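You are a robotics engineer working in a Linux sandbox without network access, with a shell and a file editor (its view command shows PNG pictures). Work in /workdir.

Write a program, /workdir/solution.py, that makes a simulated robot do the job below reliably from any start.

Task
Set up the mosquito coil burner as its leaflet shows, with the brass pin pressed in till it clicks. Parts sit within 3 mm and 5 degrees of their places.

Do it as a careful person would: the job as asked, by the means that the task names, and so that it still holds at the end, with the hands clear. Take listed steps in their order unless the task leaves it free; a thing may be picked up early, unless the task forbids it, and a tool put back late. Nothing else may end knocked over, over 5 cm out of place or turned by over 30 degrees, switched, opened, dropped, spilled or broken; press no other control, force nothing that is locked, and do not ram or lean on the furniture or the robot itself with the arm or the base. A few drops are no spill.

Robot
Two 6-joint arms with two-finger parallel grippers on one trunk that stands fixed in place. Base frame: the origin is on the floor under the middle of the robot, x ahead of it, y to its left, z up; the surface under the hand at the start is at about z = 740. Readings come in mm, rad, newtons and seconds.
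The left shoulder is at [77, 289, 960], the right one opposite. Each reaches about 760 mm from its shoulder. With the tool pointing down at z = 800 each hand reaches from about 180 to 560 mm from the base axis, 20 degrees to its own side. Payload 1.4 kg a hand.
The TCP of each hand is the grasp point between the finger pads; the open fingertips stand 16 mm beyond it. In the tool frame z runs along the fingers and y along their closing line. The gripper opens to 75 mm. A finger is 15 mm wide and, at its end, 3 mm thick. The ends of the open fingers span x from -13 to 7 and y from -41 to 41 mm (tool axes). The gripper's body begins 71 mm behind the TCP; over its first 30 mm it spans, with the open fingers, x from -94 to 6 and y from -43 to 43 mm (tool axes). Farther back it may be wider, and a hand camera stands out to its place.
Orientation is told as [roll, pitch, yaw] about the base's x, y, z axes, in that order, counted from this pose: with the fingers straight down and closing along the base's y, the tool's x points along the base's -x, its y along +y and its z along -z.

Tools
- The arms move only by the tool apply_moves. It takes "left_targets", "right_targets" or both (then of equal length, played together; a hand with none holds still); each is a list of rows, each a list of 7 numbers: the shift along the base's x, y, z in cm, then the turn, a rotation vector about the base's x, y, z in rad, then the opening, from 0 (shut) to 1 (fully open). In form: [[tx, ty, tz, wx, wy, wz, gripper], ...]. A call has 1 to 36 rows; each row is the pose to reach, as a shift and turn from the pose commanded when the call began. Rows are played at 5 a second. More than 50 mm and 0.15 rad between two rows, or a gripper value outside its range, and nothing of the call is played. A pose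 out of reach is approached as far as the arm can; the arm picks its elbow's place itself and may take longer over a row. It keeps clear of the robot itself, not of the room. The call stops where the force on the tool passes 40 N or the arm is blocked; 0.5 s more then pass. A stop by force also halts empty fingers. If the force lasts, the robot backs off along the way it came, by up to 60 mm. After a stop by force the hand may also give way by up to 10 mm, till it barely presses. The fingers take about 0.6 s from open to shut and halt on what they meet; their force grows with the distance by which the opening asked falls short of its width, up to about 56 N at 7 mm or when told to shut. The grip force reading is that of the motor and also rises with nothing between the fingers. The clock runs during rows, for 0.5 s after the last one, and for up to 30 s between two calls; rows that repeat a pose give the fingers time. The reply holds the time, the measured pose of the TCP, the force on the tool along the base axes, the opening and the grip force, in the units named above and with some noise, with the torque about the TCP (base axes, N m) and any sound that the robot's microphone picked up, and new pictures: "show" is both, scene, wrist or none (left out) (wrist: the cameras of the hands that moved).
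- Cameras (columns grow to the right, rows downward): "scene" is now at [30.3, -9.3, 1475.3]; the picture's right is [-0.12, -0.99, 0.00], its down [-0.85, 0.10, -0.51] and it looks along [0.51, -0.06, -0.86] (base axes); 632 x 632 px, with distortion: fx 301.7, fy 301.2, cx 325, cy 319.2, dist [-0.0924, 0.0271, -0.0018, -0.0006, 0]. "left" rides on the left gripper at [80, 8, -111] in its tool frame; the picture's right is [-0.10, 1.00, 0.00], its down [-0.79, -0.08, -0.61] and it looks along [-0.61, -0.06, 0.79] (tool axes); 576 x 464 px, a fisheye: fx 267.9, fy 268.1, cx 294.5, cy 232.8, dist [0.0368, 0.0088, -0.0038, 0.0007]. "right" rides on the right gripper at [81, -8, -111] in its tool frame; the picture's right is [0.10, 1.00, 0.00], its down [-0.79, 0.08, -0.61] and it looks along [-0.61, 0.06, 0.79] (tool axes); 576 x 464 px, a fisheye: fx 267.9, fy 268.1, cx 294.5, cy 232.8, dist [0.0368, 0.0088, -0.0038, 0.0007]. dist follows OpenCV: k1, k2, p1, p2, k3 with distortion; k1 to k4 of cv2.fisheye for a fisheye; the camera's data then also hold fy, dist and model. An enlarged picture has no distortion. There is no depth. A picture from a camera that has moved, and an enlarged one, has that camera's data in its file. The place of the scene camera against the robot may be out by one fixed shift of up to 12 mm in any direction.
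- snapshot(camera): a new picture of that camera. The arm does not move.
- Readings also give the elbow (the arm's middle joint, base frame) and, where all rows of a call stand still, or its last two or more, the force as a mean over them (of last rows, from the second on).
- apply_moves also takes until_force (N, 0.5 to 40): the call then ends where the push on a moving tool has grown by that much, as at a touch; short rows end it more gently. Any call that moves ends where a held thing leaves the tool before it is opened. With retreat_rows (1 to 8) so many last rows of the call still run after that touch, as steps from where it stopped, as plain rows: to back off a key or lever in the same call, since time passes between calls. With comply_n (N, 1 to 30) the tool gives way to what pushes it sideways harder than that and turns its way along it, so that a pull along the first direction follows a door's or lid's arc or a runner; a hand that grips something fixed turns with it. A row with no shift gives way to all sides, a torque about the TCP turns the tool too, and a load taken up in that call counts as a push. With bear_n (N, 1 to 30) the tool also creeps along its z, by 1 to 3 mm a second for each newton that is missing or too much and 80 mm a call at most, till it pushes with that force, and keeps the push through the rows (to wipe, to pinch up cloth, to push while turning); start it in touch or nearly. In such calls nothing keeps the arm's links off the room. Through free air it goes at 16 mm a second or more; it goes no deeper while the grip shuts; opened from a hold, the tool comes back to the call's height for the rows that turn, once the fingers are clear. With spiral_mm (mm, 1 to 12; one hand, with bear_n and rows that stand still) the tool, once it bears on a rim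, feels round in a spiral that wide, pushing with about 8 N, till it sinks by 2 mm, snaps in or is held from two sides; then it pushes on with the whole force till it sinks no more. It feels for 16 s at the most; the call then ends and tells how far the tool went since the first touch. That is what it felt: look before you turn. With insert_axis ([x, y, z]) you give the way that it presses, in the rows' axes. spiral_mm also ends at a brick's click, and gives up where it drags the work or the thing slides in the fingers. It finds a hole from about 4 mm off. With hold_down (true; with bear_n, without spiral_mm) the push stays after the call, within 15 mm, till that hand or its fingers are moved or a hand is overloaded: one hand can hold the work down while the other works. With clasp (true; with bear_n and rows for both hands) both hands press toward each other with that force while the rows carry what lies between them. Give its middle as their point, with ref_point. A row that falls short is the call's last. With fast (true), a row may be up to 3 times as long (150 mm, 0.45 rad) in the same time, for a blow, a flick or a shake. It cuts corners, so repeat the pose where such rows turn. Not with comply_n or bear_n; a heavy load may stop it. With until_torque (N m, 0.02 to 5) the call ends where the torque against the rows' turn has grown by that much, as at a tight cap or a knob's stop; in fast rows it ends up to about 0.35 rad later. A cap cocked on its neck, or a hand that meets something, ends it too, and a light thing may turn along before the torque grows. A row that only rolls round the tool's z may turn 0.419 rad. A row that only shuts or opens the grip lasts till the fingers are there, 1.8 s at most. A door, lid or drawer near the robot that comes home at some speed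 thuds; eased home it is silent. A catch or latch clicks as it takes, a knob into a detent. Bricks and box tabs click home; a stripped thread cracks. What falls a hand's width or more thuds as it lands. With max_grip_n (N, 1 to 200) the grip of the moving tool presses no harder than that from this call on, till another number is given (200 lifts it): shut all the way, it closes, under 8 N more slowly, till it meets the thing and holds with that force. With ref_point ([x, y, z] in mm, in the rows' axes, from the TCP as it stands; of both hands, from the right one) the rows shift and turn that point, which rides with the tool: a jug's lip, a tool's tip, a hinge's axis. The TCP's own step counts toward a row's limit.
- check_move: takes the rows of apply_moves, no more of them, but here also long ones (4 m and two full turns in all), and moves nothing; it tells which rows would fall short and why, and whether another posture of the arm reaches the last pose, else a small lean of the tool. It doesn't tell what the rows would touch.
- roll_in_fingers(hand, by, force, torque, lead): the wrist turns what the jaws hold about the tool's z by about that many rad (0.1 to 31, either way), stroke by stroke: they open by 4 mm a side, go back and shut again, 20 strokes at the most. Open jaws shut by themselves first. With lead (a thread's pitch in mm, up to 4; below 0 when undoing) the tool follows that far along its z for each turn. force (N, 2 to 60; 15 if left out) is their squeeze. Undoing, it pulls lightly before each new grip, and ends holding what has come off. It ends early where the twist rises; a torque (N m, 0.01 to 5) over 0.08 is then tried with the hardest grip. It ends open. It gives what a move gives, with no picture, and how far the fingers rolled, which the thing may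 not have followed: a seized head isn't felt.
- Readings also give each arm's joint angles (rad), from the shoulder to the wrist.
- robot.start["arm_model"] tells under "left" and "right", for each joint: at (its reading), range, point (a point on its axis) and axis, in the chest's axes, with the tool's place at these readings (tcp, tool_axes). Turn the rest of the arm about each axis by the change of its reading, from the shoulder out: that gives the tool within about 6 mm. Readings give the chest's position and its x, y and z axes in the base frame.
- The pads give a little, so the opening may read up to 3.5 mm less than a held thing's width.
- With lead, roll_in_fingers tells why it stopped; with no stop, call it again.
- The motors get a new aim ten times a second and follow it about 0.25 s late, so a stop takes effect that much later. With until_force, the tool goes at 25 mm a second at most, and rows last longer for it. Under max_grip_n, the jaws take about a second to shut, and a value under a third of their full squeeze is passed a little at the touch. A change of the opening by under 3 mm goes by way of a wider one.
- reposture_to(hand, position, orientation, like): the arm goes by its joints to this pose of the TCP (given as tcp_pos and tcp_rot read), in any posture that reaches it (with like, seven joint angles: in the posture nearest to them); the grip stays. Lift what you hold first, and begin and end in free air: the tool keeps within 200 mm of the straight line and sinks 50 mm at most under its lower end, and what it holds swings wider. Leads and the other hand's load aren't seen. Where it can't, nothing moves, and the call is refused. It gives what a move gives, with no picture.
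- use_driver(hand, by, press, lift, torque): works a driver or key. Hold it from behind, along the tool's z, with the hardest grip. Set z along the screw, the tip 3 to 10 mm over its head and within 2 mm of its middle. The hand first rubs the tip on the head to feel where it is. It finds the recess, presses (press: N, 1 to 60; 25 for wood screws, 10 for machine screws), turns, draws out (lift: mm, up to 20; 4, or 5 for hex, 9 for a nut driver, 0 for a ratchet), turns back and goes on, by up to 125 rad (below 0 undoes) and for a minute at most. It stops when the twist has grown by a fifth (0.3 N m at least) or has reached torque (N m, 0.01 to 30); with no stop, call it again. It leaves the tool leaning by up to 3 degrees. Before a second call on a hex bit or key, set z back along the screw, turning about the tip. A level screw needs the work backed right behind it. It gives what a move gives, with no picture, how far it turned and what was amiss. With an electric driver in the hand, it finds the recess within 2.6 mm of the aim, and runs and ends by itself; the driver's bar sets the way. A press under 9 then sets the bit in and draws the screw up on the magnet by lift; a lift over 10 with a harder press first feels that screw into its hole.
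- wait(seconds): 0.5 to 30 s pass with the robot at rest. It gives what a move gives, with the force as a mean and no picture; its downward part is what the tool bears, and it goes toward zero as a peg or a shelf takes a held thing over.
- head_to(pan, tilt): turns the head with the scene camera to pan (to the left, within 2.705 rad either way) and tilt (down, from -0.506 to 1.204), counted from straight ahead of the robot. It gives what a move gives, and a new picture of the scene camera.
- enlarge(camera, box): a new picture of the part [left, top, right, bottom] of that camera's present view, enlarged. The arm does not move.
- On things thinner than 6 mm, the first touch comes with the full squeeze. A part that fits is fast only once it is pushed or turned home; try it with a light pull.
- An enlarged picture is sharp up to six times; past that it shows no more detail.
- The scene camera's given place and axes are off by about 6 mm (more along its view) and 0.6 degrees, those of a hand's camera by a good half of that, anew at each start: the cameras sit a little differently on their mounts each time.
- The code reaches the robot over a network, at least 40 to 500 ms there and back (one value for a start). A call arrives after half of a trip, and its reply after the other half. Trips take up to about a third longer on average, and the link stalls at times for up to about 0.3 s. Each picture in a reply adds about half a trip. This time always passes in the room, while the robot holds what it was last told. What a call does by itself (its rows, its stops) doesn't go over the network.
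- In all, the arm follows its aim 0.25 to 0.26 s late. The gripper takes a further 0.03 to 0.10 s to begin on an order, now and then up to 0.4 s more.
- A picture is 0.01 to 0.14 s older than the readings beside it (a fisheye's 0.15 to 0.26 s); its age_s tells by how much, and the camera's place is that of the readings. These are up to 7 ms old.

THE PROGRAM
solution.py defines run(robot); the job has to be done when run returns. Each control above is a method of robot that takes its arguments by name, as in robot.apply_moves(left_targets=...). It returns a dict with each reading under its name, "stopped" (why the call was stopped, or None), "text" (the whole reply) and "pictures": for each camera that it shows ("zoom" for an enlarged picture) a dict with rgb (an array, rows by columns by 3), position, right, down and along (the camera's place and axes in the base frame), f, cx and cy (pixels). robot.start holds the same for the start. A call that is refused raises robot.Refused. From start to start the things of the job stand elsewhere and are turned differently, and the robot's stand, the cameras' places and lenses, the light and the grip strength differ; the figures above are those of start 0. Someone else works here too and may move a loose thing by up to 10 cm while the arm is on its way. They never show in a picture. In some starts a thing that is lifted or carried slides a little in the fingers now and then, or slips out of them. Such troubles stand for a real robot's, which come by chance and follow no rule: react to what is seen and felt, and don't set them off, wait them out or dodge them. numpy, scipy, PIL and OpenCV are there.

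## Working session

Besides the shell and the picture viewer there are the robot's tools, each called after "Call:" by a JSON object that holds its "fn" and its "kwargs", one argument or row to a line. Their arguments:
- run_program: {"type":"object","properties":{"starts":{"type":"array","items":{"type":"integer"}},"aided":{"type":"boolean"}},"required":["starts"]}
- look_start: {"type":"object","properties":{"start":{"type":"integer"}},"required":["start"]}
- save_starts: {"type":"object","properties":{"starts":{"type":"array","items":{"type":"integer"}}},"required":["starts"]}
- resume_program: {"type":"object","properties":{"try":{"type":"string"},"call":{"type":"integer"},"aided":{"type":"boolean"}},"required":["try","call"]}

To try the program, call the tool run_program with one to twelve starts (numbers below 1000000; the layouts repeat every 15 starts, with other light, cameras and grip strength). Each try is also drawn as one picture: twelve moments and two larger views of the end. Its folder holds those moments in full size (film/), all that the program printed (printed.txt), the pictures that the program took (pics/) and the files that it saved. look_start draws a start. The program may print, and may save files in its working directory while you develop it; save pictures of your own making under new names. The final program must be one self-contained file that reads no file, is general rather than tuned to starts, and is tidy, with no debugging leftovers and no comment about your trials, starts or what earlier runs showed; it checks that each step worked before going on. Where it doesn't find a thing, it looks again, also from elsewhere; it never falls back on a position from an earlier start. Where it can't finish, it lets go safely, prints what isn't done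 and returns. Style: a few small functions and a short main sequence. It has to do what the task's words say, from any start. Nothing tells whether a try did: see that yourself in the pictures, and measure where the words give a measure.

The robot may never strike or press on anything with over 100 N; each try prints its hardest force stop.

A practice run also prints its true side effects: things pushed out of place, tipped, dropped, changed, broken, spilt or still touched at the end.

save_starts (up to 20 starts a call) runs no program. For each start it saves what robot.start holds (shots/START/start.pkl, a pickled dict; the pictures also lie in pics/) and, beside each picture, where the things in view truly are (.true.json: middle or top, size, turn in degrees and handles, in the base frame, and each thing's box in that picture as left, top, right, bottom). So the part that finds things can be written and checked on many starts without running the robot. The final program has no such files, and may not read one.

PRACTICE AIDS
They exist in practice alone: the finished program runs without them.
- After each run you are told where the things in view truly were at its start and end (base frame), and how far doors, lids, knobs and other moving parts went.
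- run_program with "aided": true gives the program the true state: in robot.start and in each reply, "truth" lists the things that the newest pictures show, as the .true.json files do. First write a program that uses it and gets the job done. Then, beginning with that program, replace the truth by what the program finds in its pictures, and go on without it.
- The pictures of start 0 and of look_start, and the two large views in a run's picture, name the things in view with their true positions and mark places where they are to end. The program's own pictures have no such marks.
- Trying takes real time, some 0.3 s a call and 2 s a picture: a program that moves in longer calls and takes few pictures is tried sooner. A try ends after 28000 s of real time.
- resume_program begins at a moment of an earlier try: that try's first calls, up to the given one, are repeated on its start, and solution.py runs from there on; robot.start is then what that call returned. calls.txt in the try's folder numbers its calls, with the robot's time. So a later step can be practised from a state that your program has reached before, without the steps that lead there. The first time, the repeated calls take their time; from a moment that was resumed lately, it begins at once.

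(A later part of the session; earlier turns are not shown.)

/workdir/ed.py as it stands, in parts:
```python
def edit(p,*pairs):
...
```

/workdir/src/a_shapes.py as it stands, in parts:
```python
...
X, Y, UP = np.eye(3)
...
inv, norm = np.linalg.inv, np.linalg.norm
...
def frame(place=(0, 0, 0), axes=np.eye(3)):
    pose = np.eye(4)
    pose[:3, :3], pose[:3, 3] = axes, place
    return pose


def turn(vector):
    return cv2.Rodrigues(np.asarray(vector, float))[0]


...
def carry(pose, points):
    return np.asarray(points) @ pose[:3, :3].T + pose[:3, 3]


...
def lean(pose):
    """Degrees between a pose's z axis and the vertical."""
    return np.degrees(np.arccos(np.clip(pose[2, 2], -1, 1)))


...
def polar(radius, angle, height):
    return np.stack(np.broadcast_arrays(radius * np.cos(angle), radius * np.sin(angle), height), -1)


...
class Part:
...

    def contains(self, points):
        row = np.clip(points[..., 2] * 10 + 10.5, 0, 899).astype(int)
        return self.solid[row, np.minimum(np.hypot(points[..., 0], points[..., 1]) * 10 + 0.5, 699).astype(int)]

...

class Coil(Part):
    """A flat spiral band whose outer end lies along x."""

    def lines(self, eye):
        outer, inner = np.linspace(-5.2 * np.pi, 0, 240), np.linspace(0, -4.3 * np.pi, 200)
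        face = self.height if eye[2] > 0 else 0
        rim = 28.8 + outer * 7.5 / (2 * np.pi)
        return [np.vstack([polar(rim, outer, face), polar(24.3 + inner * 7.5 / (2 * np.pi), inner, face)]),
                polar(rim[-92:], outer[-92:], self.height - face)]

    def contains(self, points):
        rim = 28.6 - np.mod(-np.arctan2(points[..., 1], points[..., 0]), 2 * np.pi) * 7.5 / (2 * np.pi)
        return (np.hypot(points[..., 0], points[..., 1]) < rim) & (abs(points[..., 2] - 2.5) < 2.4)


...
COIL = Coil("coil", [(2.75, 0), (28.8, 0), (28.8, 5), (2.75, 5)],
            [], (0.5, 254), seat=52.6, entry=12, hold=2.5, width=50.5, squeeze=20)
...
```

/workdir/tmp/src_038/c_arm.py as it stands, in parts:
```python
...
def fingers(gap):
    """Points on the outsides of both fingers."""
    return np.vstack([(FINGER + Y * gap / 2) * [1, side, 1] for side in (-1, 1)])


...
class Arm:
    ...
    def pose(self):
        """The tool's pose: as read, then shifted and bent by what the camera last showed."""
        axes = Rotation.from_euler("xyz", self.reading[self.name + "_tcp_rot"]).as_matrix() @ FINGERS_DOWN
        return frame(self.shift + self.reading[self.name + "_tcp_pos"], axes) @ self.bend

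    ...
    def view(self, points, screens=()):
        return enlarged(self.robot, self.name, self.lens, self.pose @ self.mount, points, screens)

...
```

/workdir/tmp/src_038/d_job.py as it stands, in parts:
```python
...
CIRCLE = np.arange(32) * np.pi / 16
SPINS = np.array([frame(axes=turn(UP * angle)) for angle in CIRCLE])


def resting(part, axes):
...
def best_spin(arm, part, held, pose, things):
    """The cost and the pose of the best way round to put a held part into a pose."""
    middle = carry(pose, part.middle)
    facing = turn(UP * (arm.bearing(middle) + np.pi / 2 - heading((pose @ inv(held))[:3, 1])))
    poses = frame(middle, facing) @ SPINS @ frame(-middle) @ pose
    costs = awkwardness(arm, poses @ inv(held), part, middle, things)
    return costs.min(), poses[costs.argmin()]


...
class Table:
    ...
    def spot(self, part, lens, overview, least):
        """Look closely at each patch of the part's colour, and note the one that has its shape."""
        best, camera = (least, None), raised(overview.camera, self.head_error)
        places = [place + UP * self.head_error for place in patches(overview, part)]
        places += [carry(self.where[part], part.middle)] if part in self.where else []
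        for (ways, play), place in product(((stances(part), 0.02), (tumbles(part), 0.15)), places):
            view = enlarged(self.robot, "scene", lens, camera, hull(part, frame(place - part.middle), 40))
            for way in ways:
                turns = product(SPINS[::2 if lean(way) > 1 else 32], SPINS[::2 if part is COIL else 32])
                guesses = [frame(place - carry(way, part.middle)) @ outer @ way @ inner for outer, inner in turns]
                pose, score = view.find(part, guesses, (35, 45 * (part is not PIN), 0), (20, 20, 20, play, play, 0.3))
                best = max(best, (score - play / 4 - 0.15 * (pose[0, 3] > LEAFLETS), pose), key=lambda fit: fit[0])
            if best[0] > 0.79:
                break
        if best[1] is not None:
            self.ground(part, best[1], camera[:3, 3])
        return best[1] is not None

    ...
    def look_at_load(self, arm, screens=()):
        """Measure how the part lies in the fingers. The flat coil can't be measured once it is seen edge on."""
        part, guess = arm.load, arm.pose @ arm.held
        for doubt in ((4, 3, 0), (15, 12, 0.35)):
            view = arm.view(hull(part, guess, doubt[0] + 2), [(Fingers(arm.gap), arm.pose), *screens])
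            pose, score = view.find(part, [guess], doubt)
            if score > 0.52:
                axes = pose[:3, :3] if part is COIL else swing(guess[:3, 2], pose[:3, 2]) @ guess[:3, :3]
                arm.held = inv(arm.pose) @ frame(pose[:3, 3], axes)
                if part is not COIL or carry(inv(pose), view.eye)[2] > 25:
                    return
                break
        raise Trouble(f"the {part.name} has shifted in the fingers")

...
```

View /workdir/tmp/a.png

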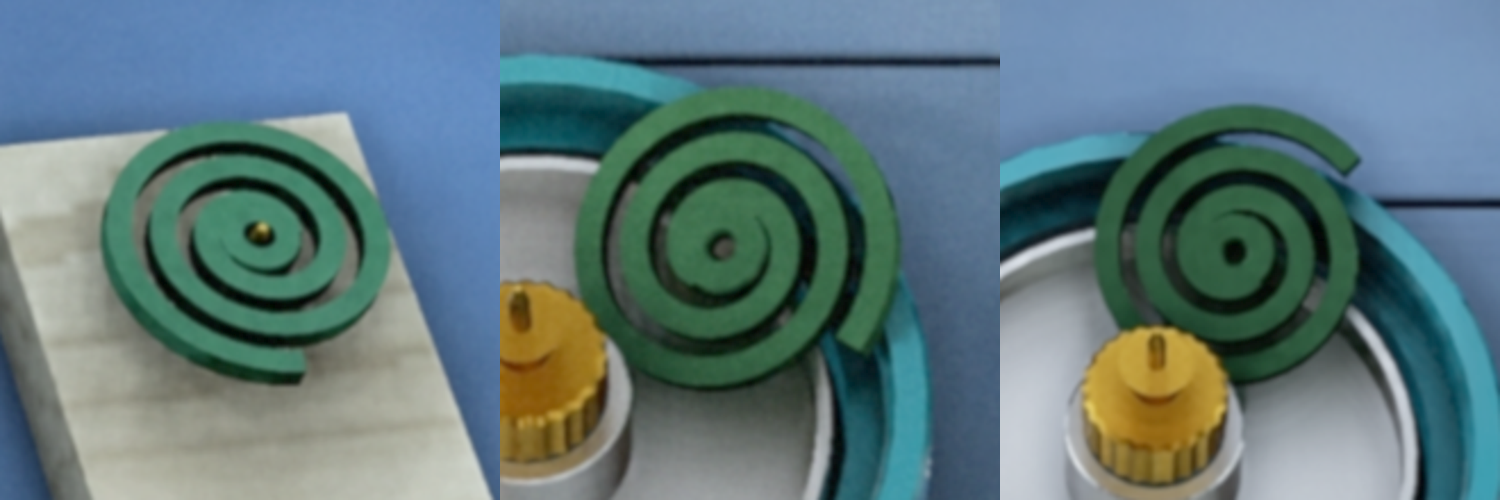

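```bash
cd /workdir; python3 - <<'E'
from ed import edit
edit('src/a_shapes.py',(('class Coil(Part):','    def contains(self, points):\n        rim'),'''class Coil(Part):
    """A flat spiral band whose outer end lies along x. Lying on its back, it has a mirrored pose."""

    def lines(self, eye):
        """Its edges, which tell nothing when it is seen edge on."""
        outer, inner = np.linspace(-5.2 * np.pi, 0, 240), np.linspace(0, -4.3 * np.pi, 200)
        rim, groove = 28.8 + outer * 7.5 / (2 * np.pi), 24.3 + inner * 7.5 / (2 * np.pi)
        face = np.vstack([polar(rim, outer, self.height), polar(groove, inner, self.height)])
        return [face, polar(rim[-92:], outer[-92:], 0)] if eye[2] > 0.18 * norm(eye) else [face[:2]]

'''))
edit('src/d_job.py',("SPINS = np.array([frame(axes=turn(UP * angle)) for angle in CIRCLE])\n","SPINS = np.array([frame(axes=turn(UP * angle)) for angle in CIRCLE])\nMIRROR = np.diag([1, -1, 1, 1])\n"),
("    middle = carry(pose, part.middle)\n    facing","    middle, pose = carry(pose, part.middle), pose @ MIRROR if np.linalg.det(pose @ held) < 0 else pose\n    facing"),
("""            for way in ways:
                turns = product(SPINS[::2 if lean(way) > 1 else 32], SPINS[::2 if part is COIL else 32])
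""","""            for way in ways:
                turns = product(SPINS[::2 if lean(way) > 1 else 32], spins)
"""),
("        for (ways, play), place in","        spins = [*SPINS[::2], *SPINS[::2] @ MIRROR] if part is COIL else SPINS[:1]\n        for (ways, play), place in"),
(('''        """Measure how the part lies in the fingers. The flat''','        part, guess = arm.load'),'''        """Measure how the part lies in the fingers."""\n'''),
("""                if part is not COIL or carry(inv(pose), view.eye)[2] > 25:
                    return
                break
""","""                return
"""))
E
echo '{}' > tmp/inject.json; python3 build.py x_dbg.py; cp runs/038_start46/state244.pkl tmp/resume.pkl; grep -n "^FIT coil" runs/038_start47/log.txt | head -3
```

```text
1057 lines
256:FIT coil after call 180
294:FIT coil after call 209
321:FIT coil after call 223
```

Call:
{"fn": "resume_program", "kwargs": {
  "try": "038_start46",
  "call": 244
}}

```text
start 46: the program ran to its end; ended at 1663 s after 218 calls; force stops 0; side effects: none; picture: runs/044_start46/film.png
truly, at the start (base frame, mm): burner dish middle [396.0, 28.0, 756.0], turned -157.0 degrees; ash pan middle [601.0, -108.0, 750.0], turned 51.0 degrees; mosquito coil middle [510.0, -314.0, 778.0], turned -90.0 degrees; burner cover middle [602.0, 76.0, 780.0], turned -76.0 degrees; coil pin middle [391.0, -94.0, 761.0], turned -85.0 degrees; coil rest middle [475.0, -314.0, 761.0], turned -90.0 degrees
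truly, at the end (base frame, mm): burner dish middle [398.0, 32.0, 756.0], turned -155.0 degrees; ash pan middle [398.0, 31.0, 762.0], turned 73.0 degrees; mosquito coil middle [393.0, 14.0, 780.0], turned -169.0 degrees; burner cover middle [602.0, 76.0, 780.0], turned -76.0 degrees; coil pin middle [398.0, 32.0, 783.0], turned -81.0 degrees; new drag disc middle [470.0, -630.0, 744.0], turned -90.0 degrees; coil rest middle [475.0, -313.0, 761.0], turned -89.0 degrees
the fingers missed the coil
the fingers missed the coil
the coil is not where it was
the coil is not where it was
the coil is not where it was
the coil is not where it was
the coil is not where it was
the coil is not where it was
the coil is not where it was
the coil is not where it was
the coil is not where it was
the coil is not where it was
Not done, still to be fitted: coil, cover.
```

```bash
cd /workdir; grep -v glide runs/044_start46/log.txt | cut -c1-125 | head -110
```

```text
clear []
FIT coil after call 244
survey []
      #1 dish 0.80 at [404.3  20.3 739.9] lean 0.6 moved [-5.7 12.3  8.3] 0.3s
      #2 coil 0.64 at [415.4 -13.3 791.9] lean 2.4 moved [-26.6   0.7  46.2] 0.5s
      #3 coil 0.21 at [639.  456.9 728.4] lean 0.5 moved [  9.   18.9 -17.3] 0.5s
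      #4 coil 0.28 at [ 513.3 -291.7  789.6] lean 0.9 moved [-5.9 30.8 13.3] 0.5s
      #5 coil 0.91 at [429.3 -11.  770.3] lean 21.1 moved [-12.2   3.   24.6] 4.0s
      #6 coil 0.91 at [429.2 -11.  770.5] lean 21.1 moved [-11.8   3.   24.6] 4.0s
      #7 coil 0.91 at [428.8 -11.  771.1] lean 21.1 moved [-11.7   3.   24.9] 4.0s
      #8 coil 0.84 at [431.6  -8.7 771.1] lean 46.8 moved [-8.5  5.3 24.6] 4.0s
      #9 coil 0.81 at [440.9  -8.9 755. ] lean 47.4 moved [1.1 5.1 8.1] 3.0s
      #10 coil 0.57 at [458.7 -10.5 731.2] lean 70.3 moved [ 19.1   3.5 -16.2] 2.5s
      #11 cover 0.81 at [615.9  67.8 731.5] lean 1.3 moved [-16.1  -4.2  23.3] 0.1s
  plan left fits True at [429. -11. 771.] lean 21 tilt 10 q [0.74 0.77 1.57 0.45 1.82 0.6 ]
      #12 coil 0.88 at [430.3  -7.1 768. ] lean 20.2 moved [ 1.5  3.9 -3.1] 3.0s
  plan left fits True at [429. -11. 771.] lean 20 tilt 10 q [0.73 0.78 1.58 0.44 1.82 0.63]
      #13 coil 0.84 at [428.7 -11.2 771.2] lean 20.1 moved [-0.1 -0.3  0.1] 0.6s
pick ['left', 'coil']
    settle [423.8 -11.8 812.9] miss [-1.5  0.3  3.1] F [-1.3  0.7 -0.6] gap 74.6 t 595.3
      #14 coil 0.83 at [427.8 -12.  771.1] lean 20.2 moved [-1. -1.  0.] 0.2s
    settle [423.7 -11.7 794.9] miss [-1.1  1.4 -0.9] F [ 0.4 -0.3 -0.8] gap 74.6 t 600.5
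      #15 coil 0.81 at [428.1 -12.3 771.1] lean 20.2 moved [-0.8 -1.4  0. ] 0.2s
    settle [423.5 -11.6 782.8] miss [ 0.8 -2.  -0.1] F [0.1 0.1 0. ] gap 74.6 t 605.5
      #16 coil 0.79 at [429.6 -10.6 771.1] lean 20.3 moved [0.8 0.3 0. ] 0.2s
    settle [423.4 -11.5 782.8] miss [ 1.5 -0.1  0.8] F [-0.2 -0.1  0.2] gap 74.6 t 609.9
      #17 coil 0.79 at [429.1 -10.2 770.8] lean 20.3 moved [ 0.2  0.7 -0.3] 0.2s
    grip (0, 20) force 13.6 F [-3.  -0.7  7. ] gap 24.8 t 616.5
the fingers missed the coil
clear []
    grip (40.8,) force 0.1 F [-0.1  0.6  0.1] gap 40.7 t 619.8
FIT coil after call 271
survey []
      #18 dish 0.81 at [404.8  21.  739.9] lean 0.7 moved [-1.2 11.   8.2] 0.3s
      #19 coil 0.64 at [429.3 -19.5 761.1] lean 5.0 moved [-4.7 -1.5 15.3] 0.5s
      #20 coil 0.22 at [590.  414.7 790.4] lean 0.2 moved [-38.  -23.3  44.6] 0.5s
      #21 coil 0.63 at [427.9 -19.5 763.4] lean 4.9 moved [-0.4 -9.2 -7.5] 0.5s
      #22 coil 0.92 at [419.5 -16.4 775.9] lean 21.8 moved [-14.    1.6  30. ] 4.0s
      #23 coil 0.91 at [419.6 -16.4 775.8] lean 21.7 moved [-13.4   1.6  29.7] 3.9s
      #24 coil 0.81 at [429.1 -13.9 764.8] lean 50.8 moved [-3.4  4.1 18.5] 4.0s
      #25 coil 0.82 at [419.7 -13.5 781.4] lean 50.8 moved [-12.5   4.5  34.8] 3.9s
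      #26 coil 0.82 at [426.8 -13.8 768.9] lean 50.8 moved [-5.   4.2 21.8] 3.0s
      #27 coil 0.57 at [430.4 -13.6 765.9] lean 69.4 moved [-1.2  4.4 18.3] 2.6s
      #28 cover 0.81 at [615.9  67.9 731.6] lean 1.2 moved [-16.1  -4.1  23.3] 0.1s
  plan left fits True at [419. -16. 776.] lean 22 tilt 12 q [0.74 0.67 1.79 0.18 1.67 0.18]
      #29 coil 0.84 at [423.  -15.8 772.2] lean 20.9 moved [ 3.5  0.6 -3.7] 2.9s
  plan left fits True at [419. -16. 776.] lean 21 tilt 22 q [ 0.75  0.62  2.   -0.15  1.71  0.18]
      #30 coil 0.77 at [417.8 -18.1 775.1] lean 20.9 moved [-1.7 -1.7 -0.8] 0.7s
pick ['left', 'coil']
    settle [412.5 -13.8 816.2] miss [-0.6  0.9 -1.4] F [ 1.  -0.7 -1. ] gap 73.7 t 680.2
      #31 coil 0.72 at [420.4 -16.3 775.5] lean 21.1 moved [ 0.9  0.1 -0.4] 0.2s
    settle [412.4 -13.5 798.1] miss [-1.1  0.7 -0.1] F [ 0.1 -0.8 -0.3] gap 73.7 t 685.2
      #32 coil 0.68 at [419.5 -16.  775.6] lean 20.9 moved [ 0.   0.4 -0.2] 0.2s
    settle [412.5 -13.8 786.2] miss [-0.5 -0.8 -0.8] F [-1.2  0.4 -0.3] gap 73.7 t 690.6
      #33 coil 0.68 at [418.9 -17.3 775.4] lean 21.0 moved [-0.5 -0.9 -0.5] 0.2s
    grip (0, 20) force 24.4 F [ 1.7 -0.4  2.4] gap 2.5 t 697.4
the fingers missed the coil
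clear []
    grip (18.5,) force 0.6 F [-0.4 -0.4  1. ] gap 18.5 t 699.4
FIT coil after call 296
survey []
      #34 dish 0.84 at [405.8  24.4 740.3] lean 0.6 moved [-4.2 14.4  8.5] 0.3s
      #35 coil 0.45 at [427.6   3.5 725.8] lean 1.6 moved [  5.6  -4.5 -19.7] 0.5s
      #36 coil 0.20 at [643.3 459.7 723.8] lean 1.1 moved [ 13.3  21.7 -21.7] 0.5s
      #37 coil 0.43 at [396.3   4.5 785.6] lean 2.7 moved [-22.8  20.1   9.9] 0.5s
      #38 coil 0.49 at [411.1   2.7 756. ] lean 20.4 moved [-10.4  -5.3  10.4] 4.0s
      #39 coil 0.50 at [403.6   2.3 770.8] lean 23.6 moved [-17.4  -5.7  25.1] 4.0s
      #40 coil 0.62 at [425.7   5.1 731.8] lean 42.2 moved [  5.1  -2.9 -14.2] 4.0s
      #41 coil 0.76 at [405.3   2.2 767.7] lean 48.9 moved [-14.8  -5.8  21.4] 4.0s
      #42 coil 0.66 at [421.   11.4 745.9] lean 63.5 moved [ 1.1  3.4 -0.8] 3.0s
      #43 coil 0.68 at [418.8   8.8 756.7] lean 69.6 moved [-0.8  0.8  9.5] 2.6s
      #44 coil 0.25 at [615.5 430.9 760.1] lean 20.0 moved [-13.9  -7.1  14.6] 3.5s
      #45 coil 0.32 at [645.7 490.4 725.4] lean 22.2 moved [ 16.7  52.4 -20.4] 3.5s
      #46 coil 0.36 at [652.4 482.8 715.1] lean 40.5 moved [ 23.8  44.8 -30.9] 3.1s
      #47 coil 0.39 at [671.6 495.8 693.7] lean 47.5 moved [ 43.4  57.8 -52.7] 2.6s
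      #48 coil 0.41 at [695.6 513.  666.1] lean 55.5 moved [ 67.7  75.  -80.6] 2.4s
      #49 coil 0.27 at [630.7 442.9 743. ] lean 54.7 moved [ 3.   4.9 -4.2] 2.2s
      #50 coil 0.50 at [413.3   2.8 751.7] lean 19.3 moved [ -5.3  18.4 -24.1] 4.0s
      #51 coil 0.51 at [403.4   2.3 771.1] lean 23.1 moved [-14.7  17.9  -4.9] 4.0s
      #52 coil 0.52 at [395.2   3.3 790.8] lean 36.2 moved [-22.4  18.9  14.6] 4.0s
      #53 coil 0.76 at [404.7   2.2 769. ] lean 48.9 moved [-12.6  17.8  -7.6] 3.9s
      #54 coil 0.63 at [416.3  11.2 754.6] lean 63.4 moved [ -0.6  26.8 -22.4] 2.9s
      #55 coil 0.75 at [407.5  11.2 772.7] lean 71.0 moved [-9.2 26.8 -4.7] 2.5s
      #56 cover 0.83 at [615.8  67.8 731.5] lean 1.3 moved [-16.2  -4.2  23.5] 0.1s
  plan right fits True at [398.   2. 782.] lean 49 tilt 39 q [ 0.85  1.22  0.71  1.38  1.66 -0.68]
      #57 coil 0.00 at [412.9  63.7 769.6] lean 56.7 moved [ 15.   61.5 -12.1] 3.1s
      #58 coil 0.31 at [406.  -20.9 794.6] lean 53.2 moved [  8.1 -23.   12.9] 0.6s
the coil is not where it was
clear []
FIT coil after call 312
survey []
      #59 dish 0.84 at [405.8  24.4 740. ] lean 0.6 moved [-4.2 14.4  8.5] 0.2s
      #60 coil 0.45 at [426.8   3.4 727.4] lean 1.4 moved [  4.8  -4.6 -18.1] 0.5s
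      #61 coil 0.21 at [649.9 465.1 715.6] lean 1.4 moved [ 19.9  27.1 -29.9] 0.5s
      #62 coil 0.44 at [410.5  12.3 762.3] lean 0.8 moved [ 12.7   8.3 -18.5] 0.5s
      #63 coil 0.50 at [399.6   2.2 777.8] lean 20.5 moved [-21.9  -5.8  32.3] 3.9s
      #64 coil 0.50 at [405.5   2.3 767.2] lean 23.2 moved [-15.5  -5.7  21.5] 3.8s
      #65 coil 0.62 at [426.1   5.1 731.2] lean 42.1 moved [  5.5  -2.9 -14.8] 3.9s
      #66 coil 0.75 at [404.8   2.2 768.6] lean 48.9 moved [-15.3  -5.8  22.3] 3.8s
      #67 coil 0.67 at [421.8  11.4 744.5] lean 63.2 moved [ 1.9  3.4 -2.2] 2.9s
      #68 coil 0.69 at [421.4   8.7 752.1] lean 69.0 moved [1.8 0.7 4.9] 2.5s
      #69 coil 0.25 at [607.5 424.7 769.4] lean 16.1 moved [-21.9 -13.3  23.9] 3.4s
      #70 coil 0.29 at [614.6 465.8 761.9] lean 24.8 moved [-14.4  27.8  16.2] 3.4s
      #71 coil 0.39 at [680.2 498.1 690.6] lean 41.5 moved [ 51.7  60.1 -55.4] 3.0s
      #72 coil 0.38 at [663.1 489.3 703.7] lean 45.2 moved [ 34.9  51.3 -42.6] 2.5s
      #73 coil 0.38 at [682.9 501.1 681.3] lean 58.0 moved [ 55.   63.1 -65.4] 2.4s
      #74 coil 0.26 at [628.7 441.5 745.6] lean 58.7 moved [ 1.1  3.5 -1.6] 2.0s
      #75 coil 0.50 at [406.5   2.4 765.1] lean 22.3 moved [  9.2  -1.6 -15.8] 4.2s
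      #76 coil 0.50 at [398.5   2.2 780.5] lean 25.2 moved [ 1.7 -1.9 -0.6] 4.3s
      #77 coil 0.59 at [406.2   3.1 771.7] lean 43.2 moved [ 9.8 -1.  -9.7] 4.2s
```

```bash
cd /workdir && wc -l src/*.py && cat src/a_shapes.py src/b_vision.py
```

```text
  166 src/a_shapes.py
  178 src/b_vision.py
  175 src/c_arm.py
  447 src/d_job.py
  966 total
"""Set up the mosquito coil burner: ash pan, brass pin, coil and cover go onto the dish in turn.

The head camera tells roughly where the parts lie. The hand's camera then fits each part's
outline, and the hand is steered by what it sees. Lengths are in mm, poses are 4 x 4 matrices.
"""
from collections import Counter
from contextlib import suppress
from itertools import product

import cv2
import numpy as np
from scipy.spatial.transform import Rotation

TABLE = 740.0
X, Y, UP = np.eye(3)
FINGERS_DOWN = np.diag([-1.0, 1.0, -1.0])
FULL_GAP = 75.0
inv, norm = np.linalg.inv, np.linalg.norm


class Trouble(Exception):
    """A step did not go as it should."""


# ---------------------------------------------------------------- geometry

def frame(place=(0, 0, 0), axes=np.eye(3)):
    pose = np.eye(4)
    pose[:3, :3], pose[:3, 3] = axes, place
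    return pose


def turn(vector):
    return cv2.Rodrigues(np.asarray(vector, float))[0]


def turn_of(axes):
    return Rotation.from_matrix(axes).as_rotvec()


def swing(start, end):
    """The least turn that takes one direction into another."""
    axis = np.cross(start, end)
    return turn(axis / (norm(axis) + 1e-12) * np.arctan2(norm(axis), start @ end))


def carry(pose, points):
    return np.asarray(points) @ pose[:3, :3].T + pose[:3, 3]


def raised(pose, height):
    return frame(UP * height) @ pose


def lean(pose):
    """Degrees between a pose's z axis and the vertical."""
    return np.degrees(np.arccos(np.clip(pose[2, 2], -1, 1)))


def heading(direction):
    return np.arctan2(direction[1], direction[0])


def polar(radius, angle, height):
    return np.stack(np.broadcast_arrays(radius * np.cos(angle), radius * np.sin(angle), height), -1)


def along(line, spacing=1.5):
    """Evenly spaced points on a polyline, and the line's direction at each."""
    line = np.asarray(line, float)
    run = np.r_[0, np.cumsum(norm(np.diff(line, axis=0), axis=1))]
    count = max(1, round(run[-1] / spacing))
    marks = (np.arange(count) + 0.5) * run[-1] / count
    here, ahead = (np.stack([np.interp(marks + d, run, c) for c in line.T], 1) for d in (0, 0.01))
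    return here, (ahead - here) * 100


def sampled(lines, spacing):
    return (np.vstack(column) for column in zip(*(along(line, spacing) for line in lines)))


# ---------------------------------------------------------------- shapes

class Part:
    """A round part, given by the (radius, height) corners of its section.

    `rings` are the corners that show as circles, `seat` is the height of its foot in the finished
    burner, `entry` how far above that it begins to engage, `hold` the height at which it is gripped,
    `width` its width there and `colour` the strength and the angle of its tint against the table.
    """

    def __init__(self, name, section, rings, colour, seat=0, entry=0, hold=0, width=0, squeeze=0):
        self.name, self.section, self.rings, self.colour = name, np.array(section, float), rings, colour
        self.seat, self.entry, self.hold, self.width, self.squeeze = seat, entry, hold, width, squeeze
        self.radius, self.height = self.section.max(0)
        self.middle = UP * self.height / 2
        self.size = np.hypot(self.radius, self.height / 2)
        solid = np.zeros((900, 700), np.uint8)
        cv2.fillPoly(solid, [np.round(self.section * 10 + [0, 10]).astype(np.int32)], 1)
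        self.solid = cv2.erode(solid, np.ones((3, 3), np.uint8)) > 0

    def contains(self, points):
        row = np.clip(points[..., 2] * 10 + 10.5, 0, 899).astype(int)
        return self.solid[row, np.minimum(np.hypot(points[..., 0], points[..., 1]) * 10 + 0.5, 699).astype(int)]

    def lines(self, eye):
        """Its circles, and the contours of its flanks as seen from `eye`."""
        (r, z), (dr, dz) = self.section.T, np.diff(self.section, axis=0).T
        grazing = np.arccos(np.clip((r[:-1] + (eye[2] - z[:-1]) * dr / (dz + 1e-9)) / norm(eye[:2]), -1, 1))
        lines = [polar(r[i], np.linspace(0, 2 * np.pi, 121), z[i]) for i in self.rings]
        for i, side in product(np.flatnonzero(dz >= 0), (-1, 1)):
            if 0 < grazing[i] < np.pi and dz[i] > 2:
                lines.append(polar(r[i:i + 2], heading(eye) + side * grazing[i], z[i:i + 2]))
            if i and i not in self.rings and dz[i - 1] >= 0 and r[i] * (grazing[i] - grazing[i - 1]) > 1:
                lines.append(polar(r[i], heading(eye) + side * np.linspace(grazing[i - 1], grazing[i], 40), z[i]))
        return lines


class Coil(Part):
    """A flat spiral band whose outer end lies along x. Lying on its back, it has a mirrored pose."""

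    def lines(self, eye):
        """Its edges, which tell nothing when it is seen edge on."""
        outer, inner = np.linspace(-5.2 * np.pi, 0, 240), np.linspace(0, -4.3 * np.pi, 200)
        rim, groove = 28.8 + outer * 7.5 / (2 * np.pi), 24.3 + inner * 7.5 / (2 * np.pi)
        face = np.vstack([polar(rim, outer, self.height), polar(groove, inner, self.height)])
        return [face, polar(rim[-92:], outer[-92:], 0)] if eye[2] > 0.18 * norm(eye) else [face[:2]]

    def contains(self, points):
        rim = 28.6 - np.mod(-np.arctan2(points[..., 1], points[..., 0]), 2 * np.pi) * 7.5 / (2 * np.pi)
        return (np.hypot(points[..., 0], points[..., 1]) < rim) & (abs(points[..., 2] - 2.5) < 2.4)


class Fingers:
    """Both fingers at a given gap, in the tool's frame."""
    OUTLINE = np.array([(-38.7, 1.5, -21.6), (-17.3, 0.1, 2), (-4.6, 0, 15.9), (5.8, 0, 16), (6.5, 2.7, 16.1),
                        (6.5, 7.6, -11), (6.6, 13.5, -25.5)])
    middle, size = np.zeros(3), 60.0

    def __init__(self, gap):
        self.gap = gap

    def lines(self, eye):
        return [(self.OUTLINE + Y * self.gap / 2) * [1, side, 1] for side in (-1, 1)]

    def contains(self, points):
        x, y, z = points[..., 0], abs(points[..., 1]) - self.gap / 2, points[..., 2]
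        return ((z < 17) & (z > -70) & (x < 7.5) & (x > 0.91 * z - 20.5) & (y > -0.5)
                & (y < np.maximum(6.5 - 0.18 * z, 4 - 0.42 * z)))


DISH = Part("dish", [(0, 0), (57.7, 0), (60.3, 4.7), (62.4, 11.8), (63.5, 19.9), (62.8, 29), (61.8, 30), (56.7, 30),
                     (56.2, 22.2), (49.6, 22.2), (49.6, 12.2), (10.8, 12.2), (10.8, 33), (4.35, 33), (4.35, 18), (0, 18)],
            [5, 6, 7, 9, 11, 12, 13], (0.48, 194))
PAN = Part("ash pan", [(11.5, 0), (46.5, 0), (47, 12), (44.6, 12), (44.6, 3), (15.9, 3), (15.9, 20), (12.5, 20),
                       (11.5, 19)],
           [1, 2, 3, 5, 6, 7], (0.3, 320), seat=12, entry=21, hold=13.5, width=31.8, squeeze=25)
PIN = Part("pin", [(0, 0), (3, 0), (3.8, 0.8), (3.8, 12.3), (12.9, 12.3), (12.9, 23.2), (11.9, 23.95), (3.8, 23.95),
                   (6.55, 32), (1.5, 32), (1.5, 38.7), (0.46, 43), (0, 43)],
           [2, 4, 5, 7, 8], (1.1, 302), seat=21.5, entry=11.5, hold=21.5, width=25.8, squeeze=40)
COIL = Coil("coil", [(2.75, 0), (28.8, 0), (28.8, 5), (2.75, 5)],
            [], (0.5, 254), seat=52.6, entry=12, hold=2.5, width=50.5, squeeze=20)
COVER = Part("cover", [(52, 0), (55, 0), (55.3, 16), (54.9, 30), (50.4, 42), (39.3, 52), (22.9, 58), (10.2, 59),
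                       (11.6, 76.8), (8.1, 80), (0, 80), (0, 0)],
             [1, 7], (1.05, 330), seat=22.2, entry=7.8, hold=70, width=22.5, squeeze=30)
STEPS = (PAN, PIN, COIL, COVER)


# ---------------------------------------------------------------- seeing

def camera_pose(picture):
    axes = np.column_stack([picture[key] for key in ("right", "down", "along")])
    return frame(picture["position"], turn(turn_of(axes)))


class View:
    """An enlarged picture, the pose of its camera, and the (shape, pose) pairs that may hide things in it."""

    def __init__(self, picture, camera, screens=()):
        self.camera, self.eye, self.screens = camera, camera[:3, 3], list(screens)
        self.focal, self.centre = picture["f"], np.array([picture["cx"], picture["cy"]])
        self.image = cv2.GaussianBlur(picture["rgb"].astype(np.float32), (0, 0), 0.9)

    def project(self, points):
        local = carry(inv(self.camera), points)
        return local[..., :2] / local[..., 2:] * self.focal + self.centre

    def ray(self, pixel):
        return self.camera[:3, :3] @ np.r_[(pixel - self.centre) / self.focal, 1]

    def outline(self, shape, pose, spacing):
        """The visible edge points of a shape, with their directions, in its own frame."""
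        points, directions = sampled(shape.lines(carry(inv(pose), self.eye)), spacing)
        pixels = self.project(carry(pose, points))
        seen = ((pixels > 4) & (pixels < len(self.image) - 5)).all(1)
        for screen, place in self.screens + [(shape, pose)] * isinstance(shape, Part):
            start = carry(inv(place) @ pose, points[seen])
            sight = carry(inv(place), self.eye) - start
            steps = np.cumsum(np.linspace(0.4, 3.4, 140))[:, None, None]
            seen[seen] = ~screen.contains(start + steps * sight / norm(sight, axis=1)[:, None]).any(0)
        return points[seen], directions[seen]

    def trace(self, pose, points, directions):
        """Pixels of edge points and the edges' normals there."""
        pixels = self.project(carry(pose, points))
        tangents = self.project(carry(pose, points + 0.01 * directions)) - pixels
        return pixels, tangents[:, ::-1] * [1, -1] / (norm(tangents, axis=1)[:, None] + 1e-12)

    def nearest_edges(self, pixels, normals, spread):
        """How far along each normal the likeliest edge lies, and its weight."""
        offsets = np.arange(-3 * spread - 2, 3 * spread + 2.1, 0.5)
        grid = pixels[:, None] + normals[:, None] * offsets[:, None]
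        strips = [(grid + side * normals[:, None, ::-1] * [1, -1]).astype(np.float32) for side in (-2, 0, 2)]
        shade = sum(cv2.remap(self.image, s, None, cv2.INTER_CUBIC, borderMode=cv2.BORDER_REPLICATE) for s in strips) / 3
        slope = norm(shade[:, 2:] - shade[:, :-2], axis=2) / (shade.mean((1, 2))[:, None] + 30)
        before, here, after = slope[:, :-2], slope[:, 1:-1], slope[:, 2:]
        place = offsets[2:-2] + 0.25 * (before - after) / np.minimum(before - 2 * here + after, -1e-9)
        weight = ((here >= before) & (here > after)) * here ** 2 / (here ** 2 + 0.05 ** 2)
        weight = weight * np.exp(-0.5 * (place / spread) ** 2)
        return place[np.arange(len(place)), weight.argmax(1)] * (weight.max(1) > 0), weight.max(1)

    def slope_maps(self, step, margin):
        """Edge strength at every `step`-th pixel, for each of twelve directions."""
        small = cv2.GaussianBlur(np.log(self.image + 25), (0, 0), 0.8 * step)[::step, ::step]
        gx, gy = cv2.Sobel(small, -1, 1, 0) / 8, cv2.Sobel(small, -1, 0, 1) / 8
        slopes = np.array([norm(gx * np.cos(a) + gy * np.sin(a), axis=2) for a in np.arange(12) * np.pi / 12])
        slopes = np.maximum(slopes - np.roll(slopes, 6, 0), 0).astype(np.float32)
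        return np.pad(slopes / (slopes + 0.04), ((0, 0), (margin, margin), (margin, margin)))

    def variants(self, shape, pose, depth, tip):
        """A pose brought up to `depth` mm nearer and farther, and tipped by up to `tip` rad."""
        middle = carry(pose, shape.middle)
        sight = middle - self.eye
        across = np.cross(sight, pose[:3, 2]) / norm(np.cross(sight, pose[:3, 2]))
        depths, tips, rolls = (np.arange(-int(limit / step), int(limit / step) + 1) * step
                               for limit, step in ((depth / norm(sight), 0.02), (tip, 0.035), (tip, 0.06)))
        return [frame(middle + d * sight, turn(t * across + r * sight / norm(sight))) @ frame(-middle) @ pose
                for d, t, r in product(depths, tips, rolls)]

    def search(self, shape, guesses, doubt):
        """Slide variants of each guess across the picture; the likeliest (pose, edges, guess) triples."""
        reach, depth, tip = doubt
        scale = self.focal / norm(carry(guesses[0], shape.middle) - self.eye)
        step = max(2, round(scale * shape.size / 55))
        span = int(min(reach * scale, 300) / step) + 1
        maps, width, found = self.slope_maps(step, span), 2 * span + 1, []
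        for guess in guesses:
            edges = self.outline(shape, guess, shape.size / 12)
            for pose in self.variants(shape, guess, depth, tip):
                pixels, normals = self.trace(pose, *edges)
                cells = np.round(np.clip(pixels, 0, len(self.image) - step) / step).astype(int)
                votes = np.zeros((width, width), np.float32)
                for (u, v), kind in zip(cells, np.round(heading(normals.T) * 12 / np.pi).astype(int) % 12):
                    votes += maps[kind, v:v + width, u:u + width]
                shift = (np.array(np.unravel_index(votes.argmax(), votes.shape))[::-1] - span) * step
                middle = carry(pose, shape.middle)
                slide = swing(middle - self.eye, self.ray(self.project(middle) + shift))
                found.append((votes.max() / (len(pixels) + 10), frame(self.eye, slide) @ frame(-self.eye) @ pose,
                              edges, guess))
        return [item[1:] for item in sorted(found, key=lambda item: -item[0])[:8]]

    def refine(self, shape, pose, edges, spreads, slack):
        """Pull a pose onto the edges in the picture; `slack` says how freely it shifts (mm) and turns (rad).

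        Returns the pose and the share of its edges that the picture bears out.
        """
        if len(edges[0]) < 15:
            return pose, 0.0
        start, stiffness = pose, np.diag(50 / np.square(slack))
        for spread in spreads:
            pixels, normals = self.trace(pose, *edges)
            miss, weight = self.nearest_edges(pixels, normals, spread)
            world, middle = carry(pose, edges[0]), carry(pose, shape.middle)
            pull = np.stack([((self.project(world + 0.01 * axis) - pixels) * normals).sum(1) * 100
                             for axis in (X, Y, UP)], 1)
            rows = np.hstack([pull, np.cross(world - middle, pull)])
            drift = np.r_[middle - carry(start, shape.middle), turn_of(pose[:3, :3] @ start[:3, :3].T)]
            trusted = rows.T * weight * 3000 / len(weight)
            step = np.linalg.solve(trusted @ rows + stiffness, trusted @ miss - stiffness @ drift)
            pose = frame(middle + step[:3], turn(step[3:])) @ frame(-middle) @ pose
        return pose, weight.mean()

    def find(self, shape, guesses, doubt, slack=(20, 20, 20, 0.1, 0.1, 0.2)):
        """The best pose of a shape near the guesses, and its score.

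        `doubt` is how far off they may be: across the view (mm), along it (mm) and in tilt (rad).
        """
        reach, depth, tip = doubt
        found = self.search(shape, guesses, doubt)
        if reach > 20:
            pose, _, guess = found[0]
            sight, before = carry(pose, shape.middle) - self.eye, carry(guess, shape.middle) - self.eye
            centred = frame(sight * norm(before) / norm(sight) - before) @ guess
            found += self.search(shape, [centred], (15, depth, tip))
        fits = [self.refine(shape, pose, edges, (5, 4, 3, 3, 2, 2, 1.5), slack) for pose, edges, _ in found]
        pose, score = max(fits, key=lambda fit: fit[1])
        for spreads in ((3, 2.5, 2, 2), (1.5,) * 5):
            pose, score = self.refine(shape, pose, self.outline(shape, pose, shape.size / 40), spreads, slack)
        return pose, score


def enlarged(robot, name, lens, camera, points, screens=()):
    """A view through the camera `name` that just takes in the given points."""
    local = carry(inv(camera), points)
    flat = local[:, :2] / np.maximum(local[:, 2:], 20)
    low, high = np.clip(flat.min(0), -1.2, 1), np.clip(flat.max(0), -1, 1.2)
    half = max((high - low).max() / 2, 50 / lens["f"], 50 / max(local[:, 2].mean(), 100))
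    corners = (low + high) / 2 + half * np.array([(-1, -1), (-1, 1), (1, -1), (1, 1)])
    if lens.get("model") == "fisheye":
        corners *= (np.arctan(norm(corners, axis=1)) / norm(corners, axis=1))[:, None]
    u, v = (corners * lens["f"] + [lens["cx"], lens["cy"]]).T
    limit = np.array(lens["rgb"].shape[1::-1])
    first = np.clip([u[:2].max(), v[::2].max()], 0, limit - 60)
    last = np.clip([u[2:].min(), v[1::2].min()], first + 60, limit)
    picture = robot.enlarge(camera=name, box=[int(edge) for edge in (*first, *last)])["pictures"]["zoom"]
    return View(picture, camera, screens)


def hull(part, pose, margin=0):
    """Points on the circles that bound a part."""
    angles = np.arange(12) * np.pi / 6
    return carry(pose, np.vstack([polar(part.radius + margin, angles, z) for z in (-margin / 2, part.height + margin / 2)]))


def patches(view, part, count=4):
    """Where round patches of a part's colour and size lie on the table, the likeliest first."""
    grid = np.stack(np.meshgrid(np.arange(170, 800, 2.0), np.arange(-520, 520, 2.0), [TABLE + 22]), -1)[:, :, 0]
    top = cv2.remap(view.image, view.project(grid).astype(np.float32), None, cv2.INTER_LINEAR)
    red, green, blue = cv2.split(np.log(top / np.median(top, (0, 1)) + 0.25))
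    strength, angle = cv2.cartToPolar(red - green, blue - green, angleInDegrees=True)
    own = 1 / (1 + np.hypot(np.log(strength / part.colour[0] + 0.001) / 0.55, (angle - part.colour[1]) / 21) ** 4)
    slope, direction = cv2.cartToPolar(cv2.Sobel(red, -1, 1, 0), cv2.Sobel(red, -1, 0, 1))
    distance, bearing = cv2.cartToPolar(*np.meshgrid(*[np.arange(-104, 105, 2.0)] * 2))
    disc, rim = distance < 0.85 * part.radius, abs(distance - part.radius) < 5
    ring = abs(distance - 1.25 * part.radius - 12) < 7
    merit = cv2.filter2D(own, -1, disc / disc.sum() - ring / ring.sum())
    for wave in (np.cos, np.sin):
        merit += cv2.filter2D(wave(2 * direction) * slope / (slope + 0.3), -1, wave(2 * bearing) * rim / rim.sum())
    found = []
    while len(found) < count and merit.max() > 0.4:
        best = np.unravel_index(merit.argmax(), merit.shape)
        found.append(grid[best])
        merit[norm(grid - grid[best], axis=2) < part.radius + 20] = 0
    return found
```

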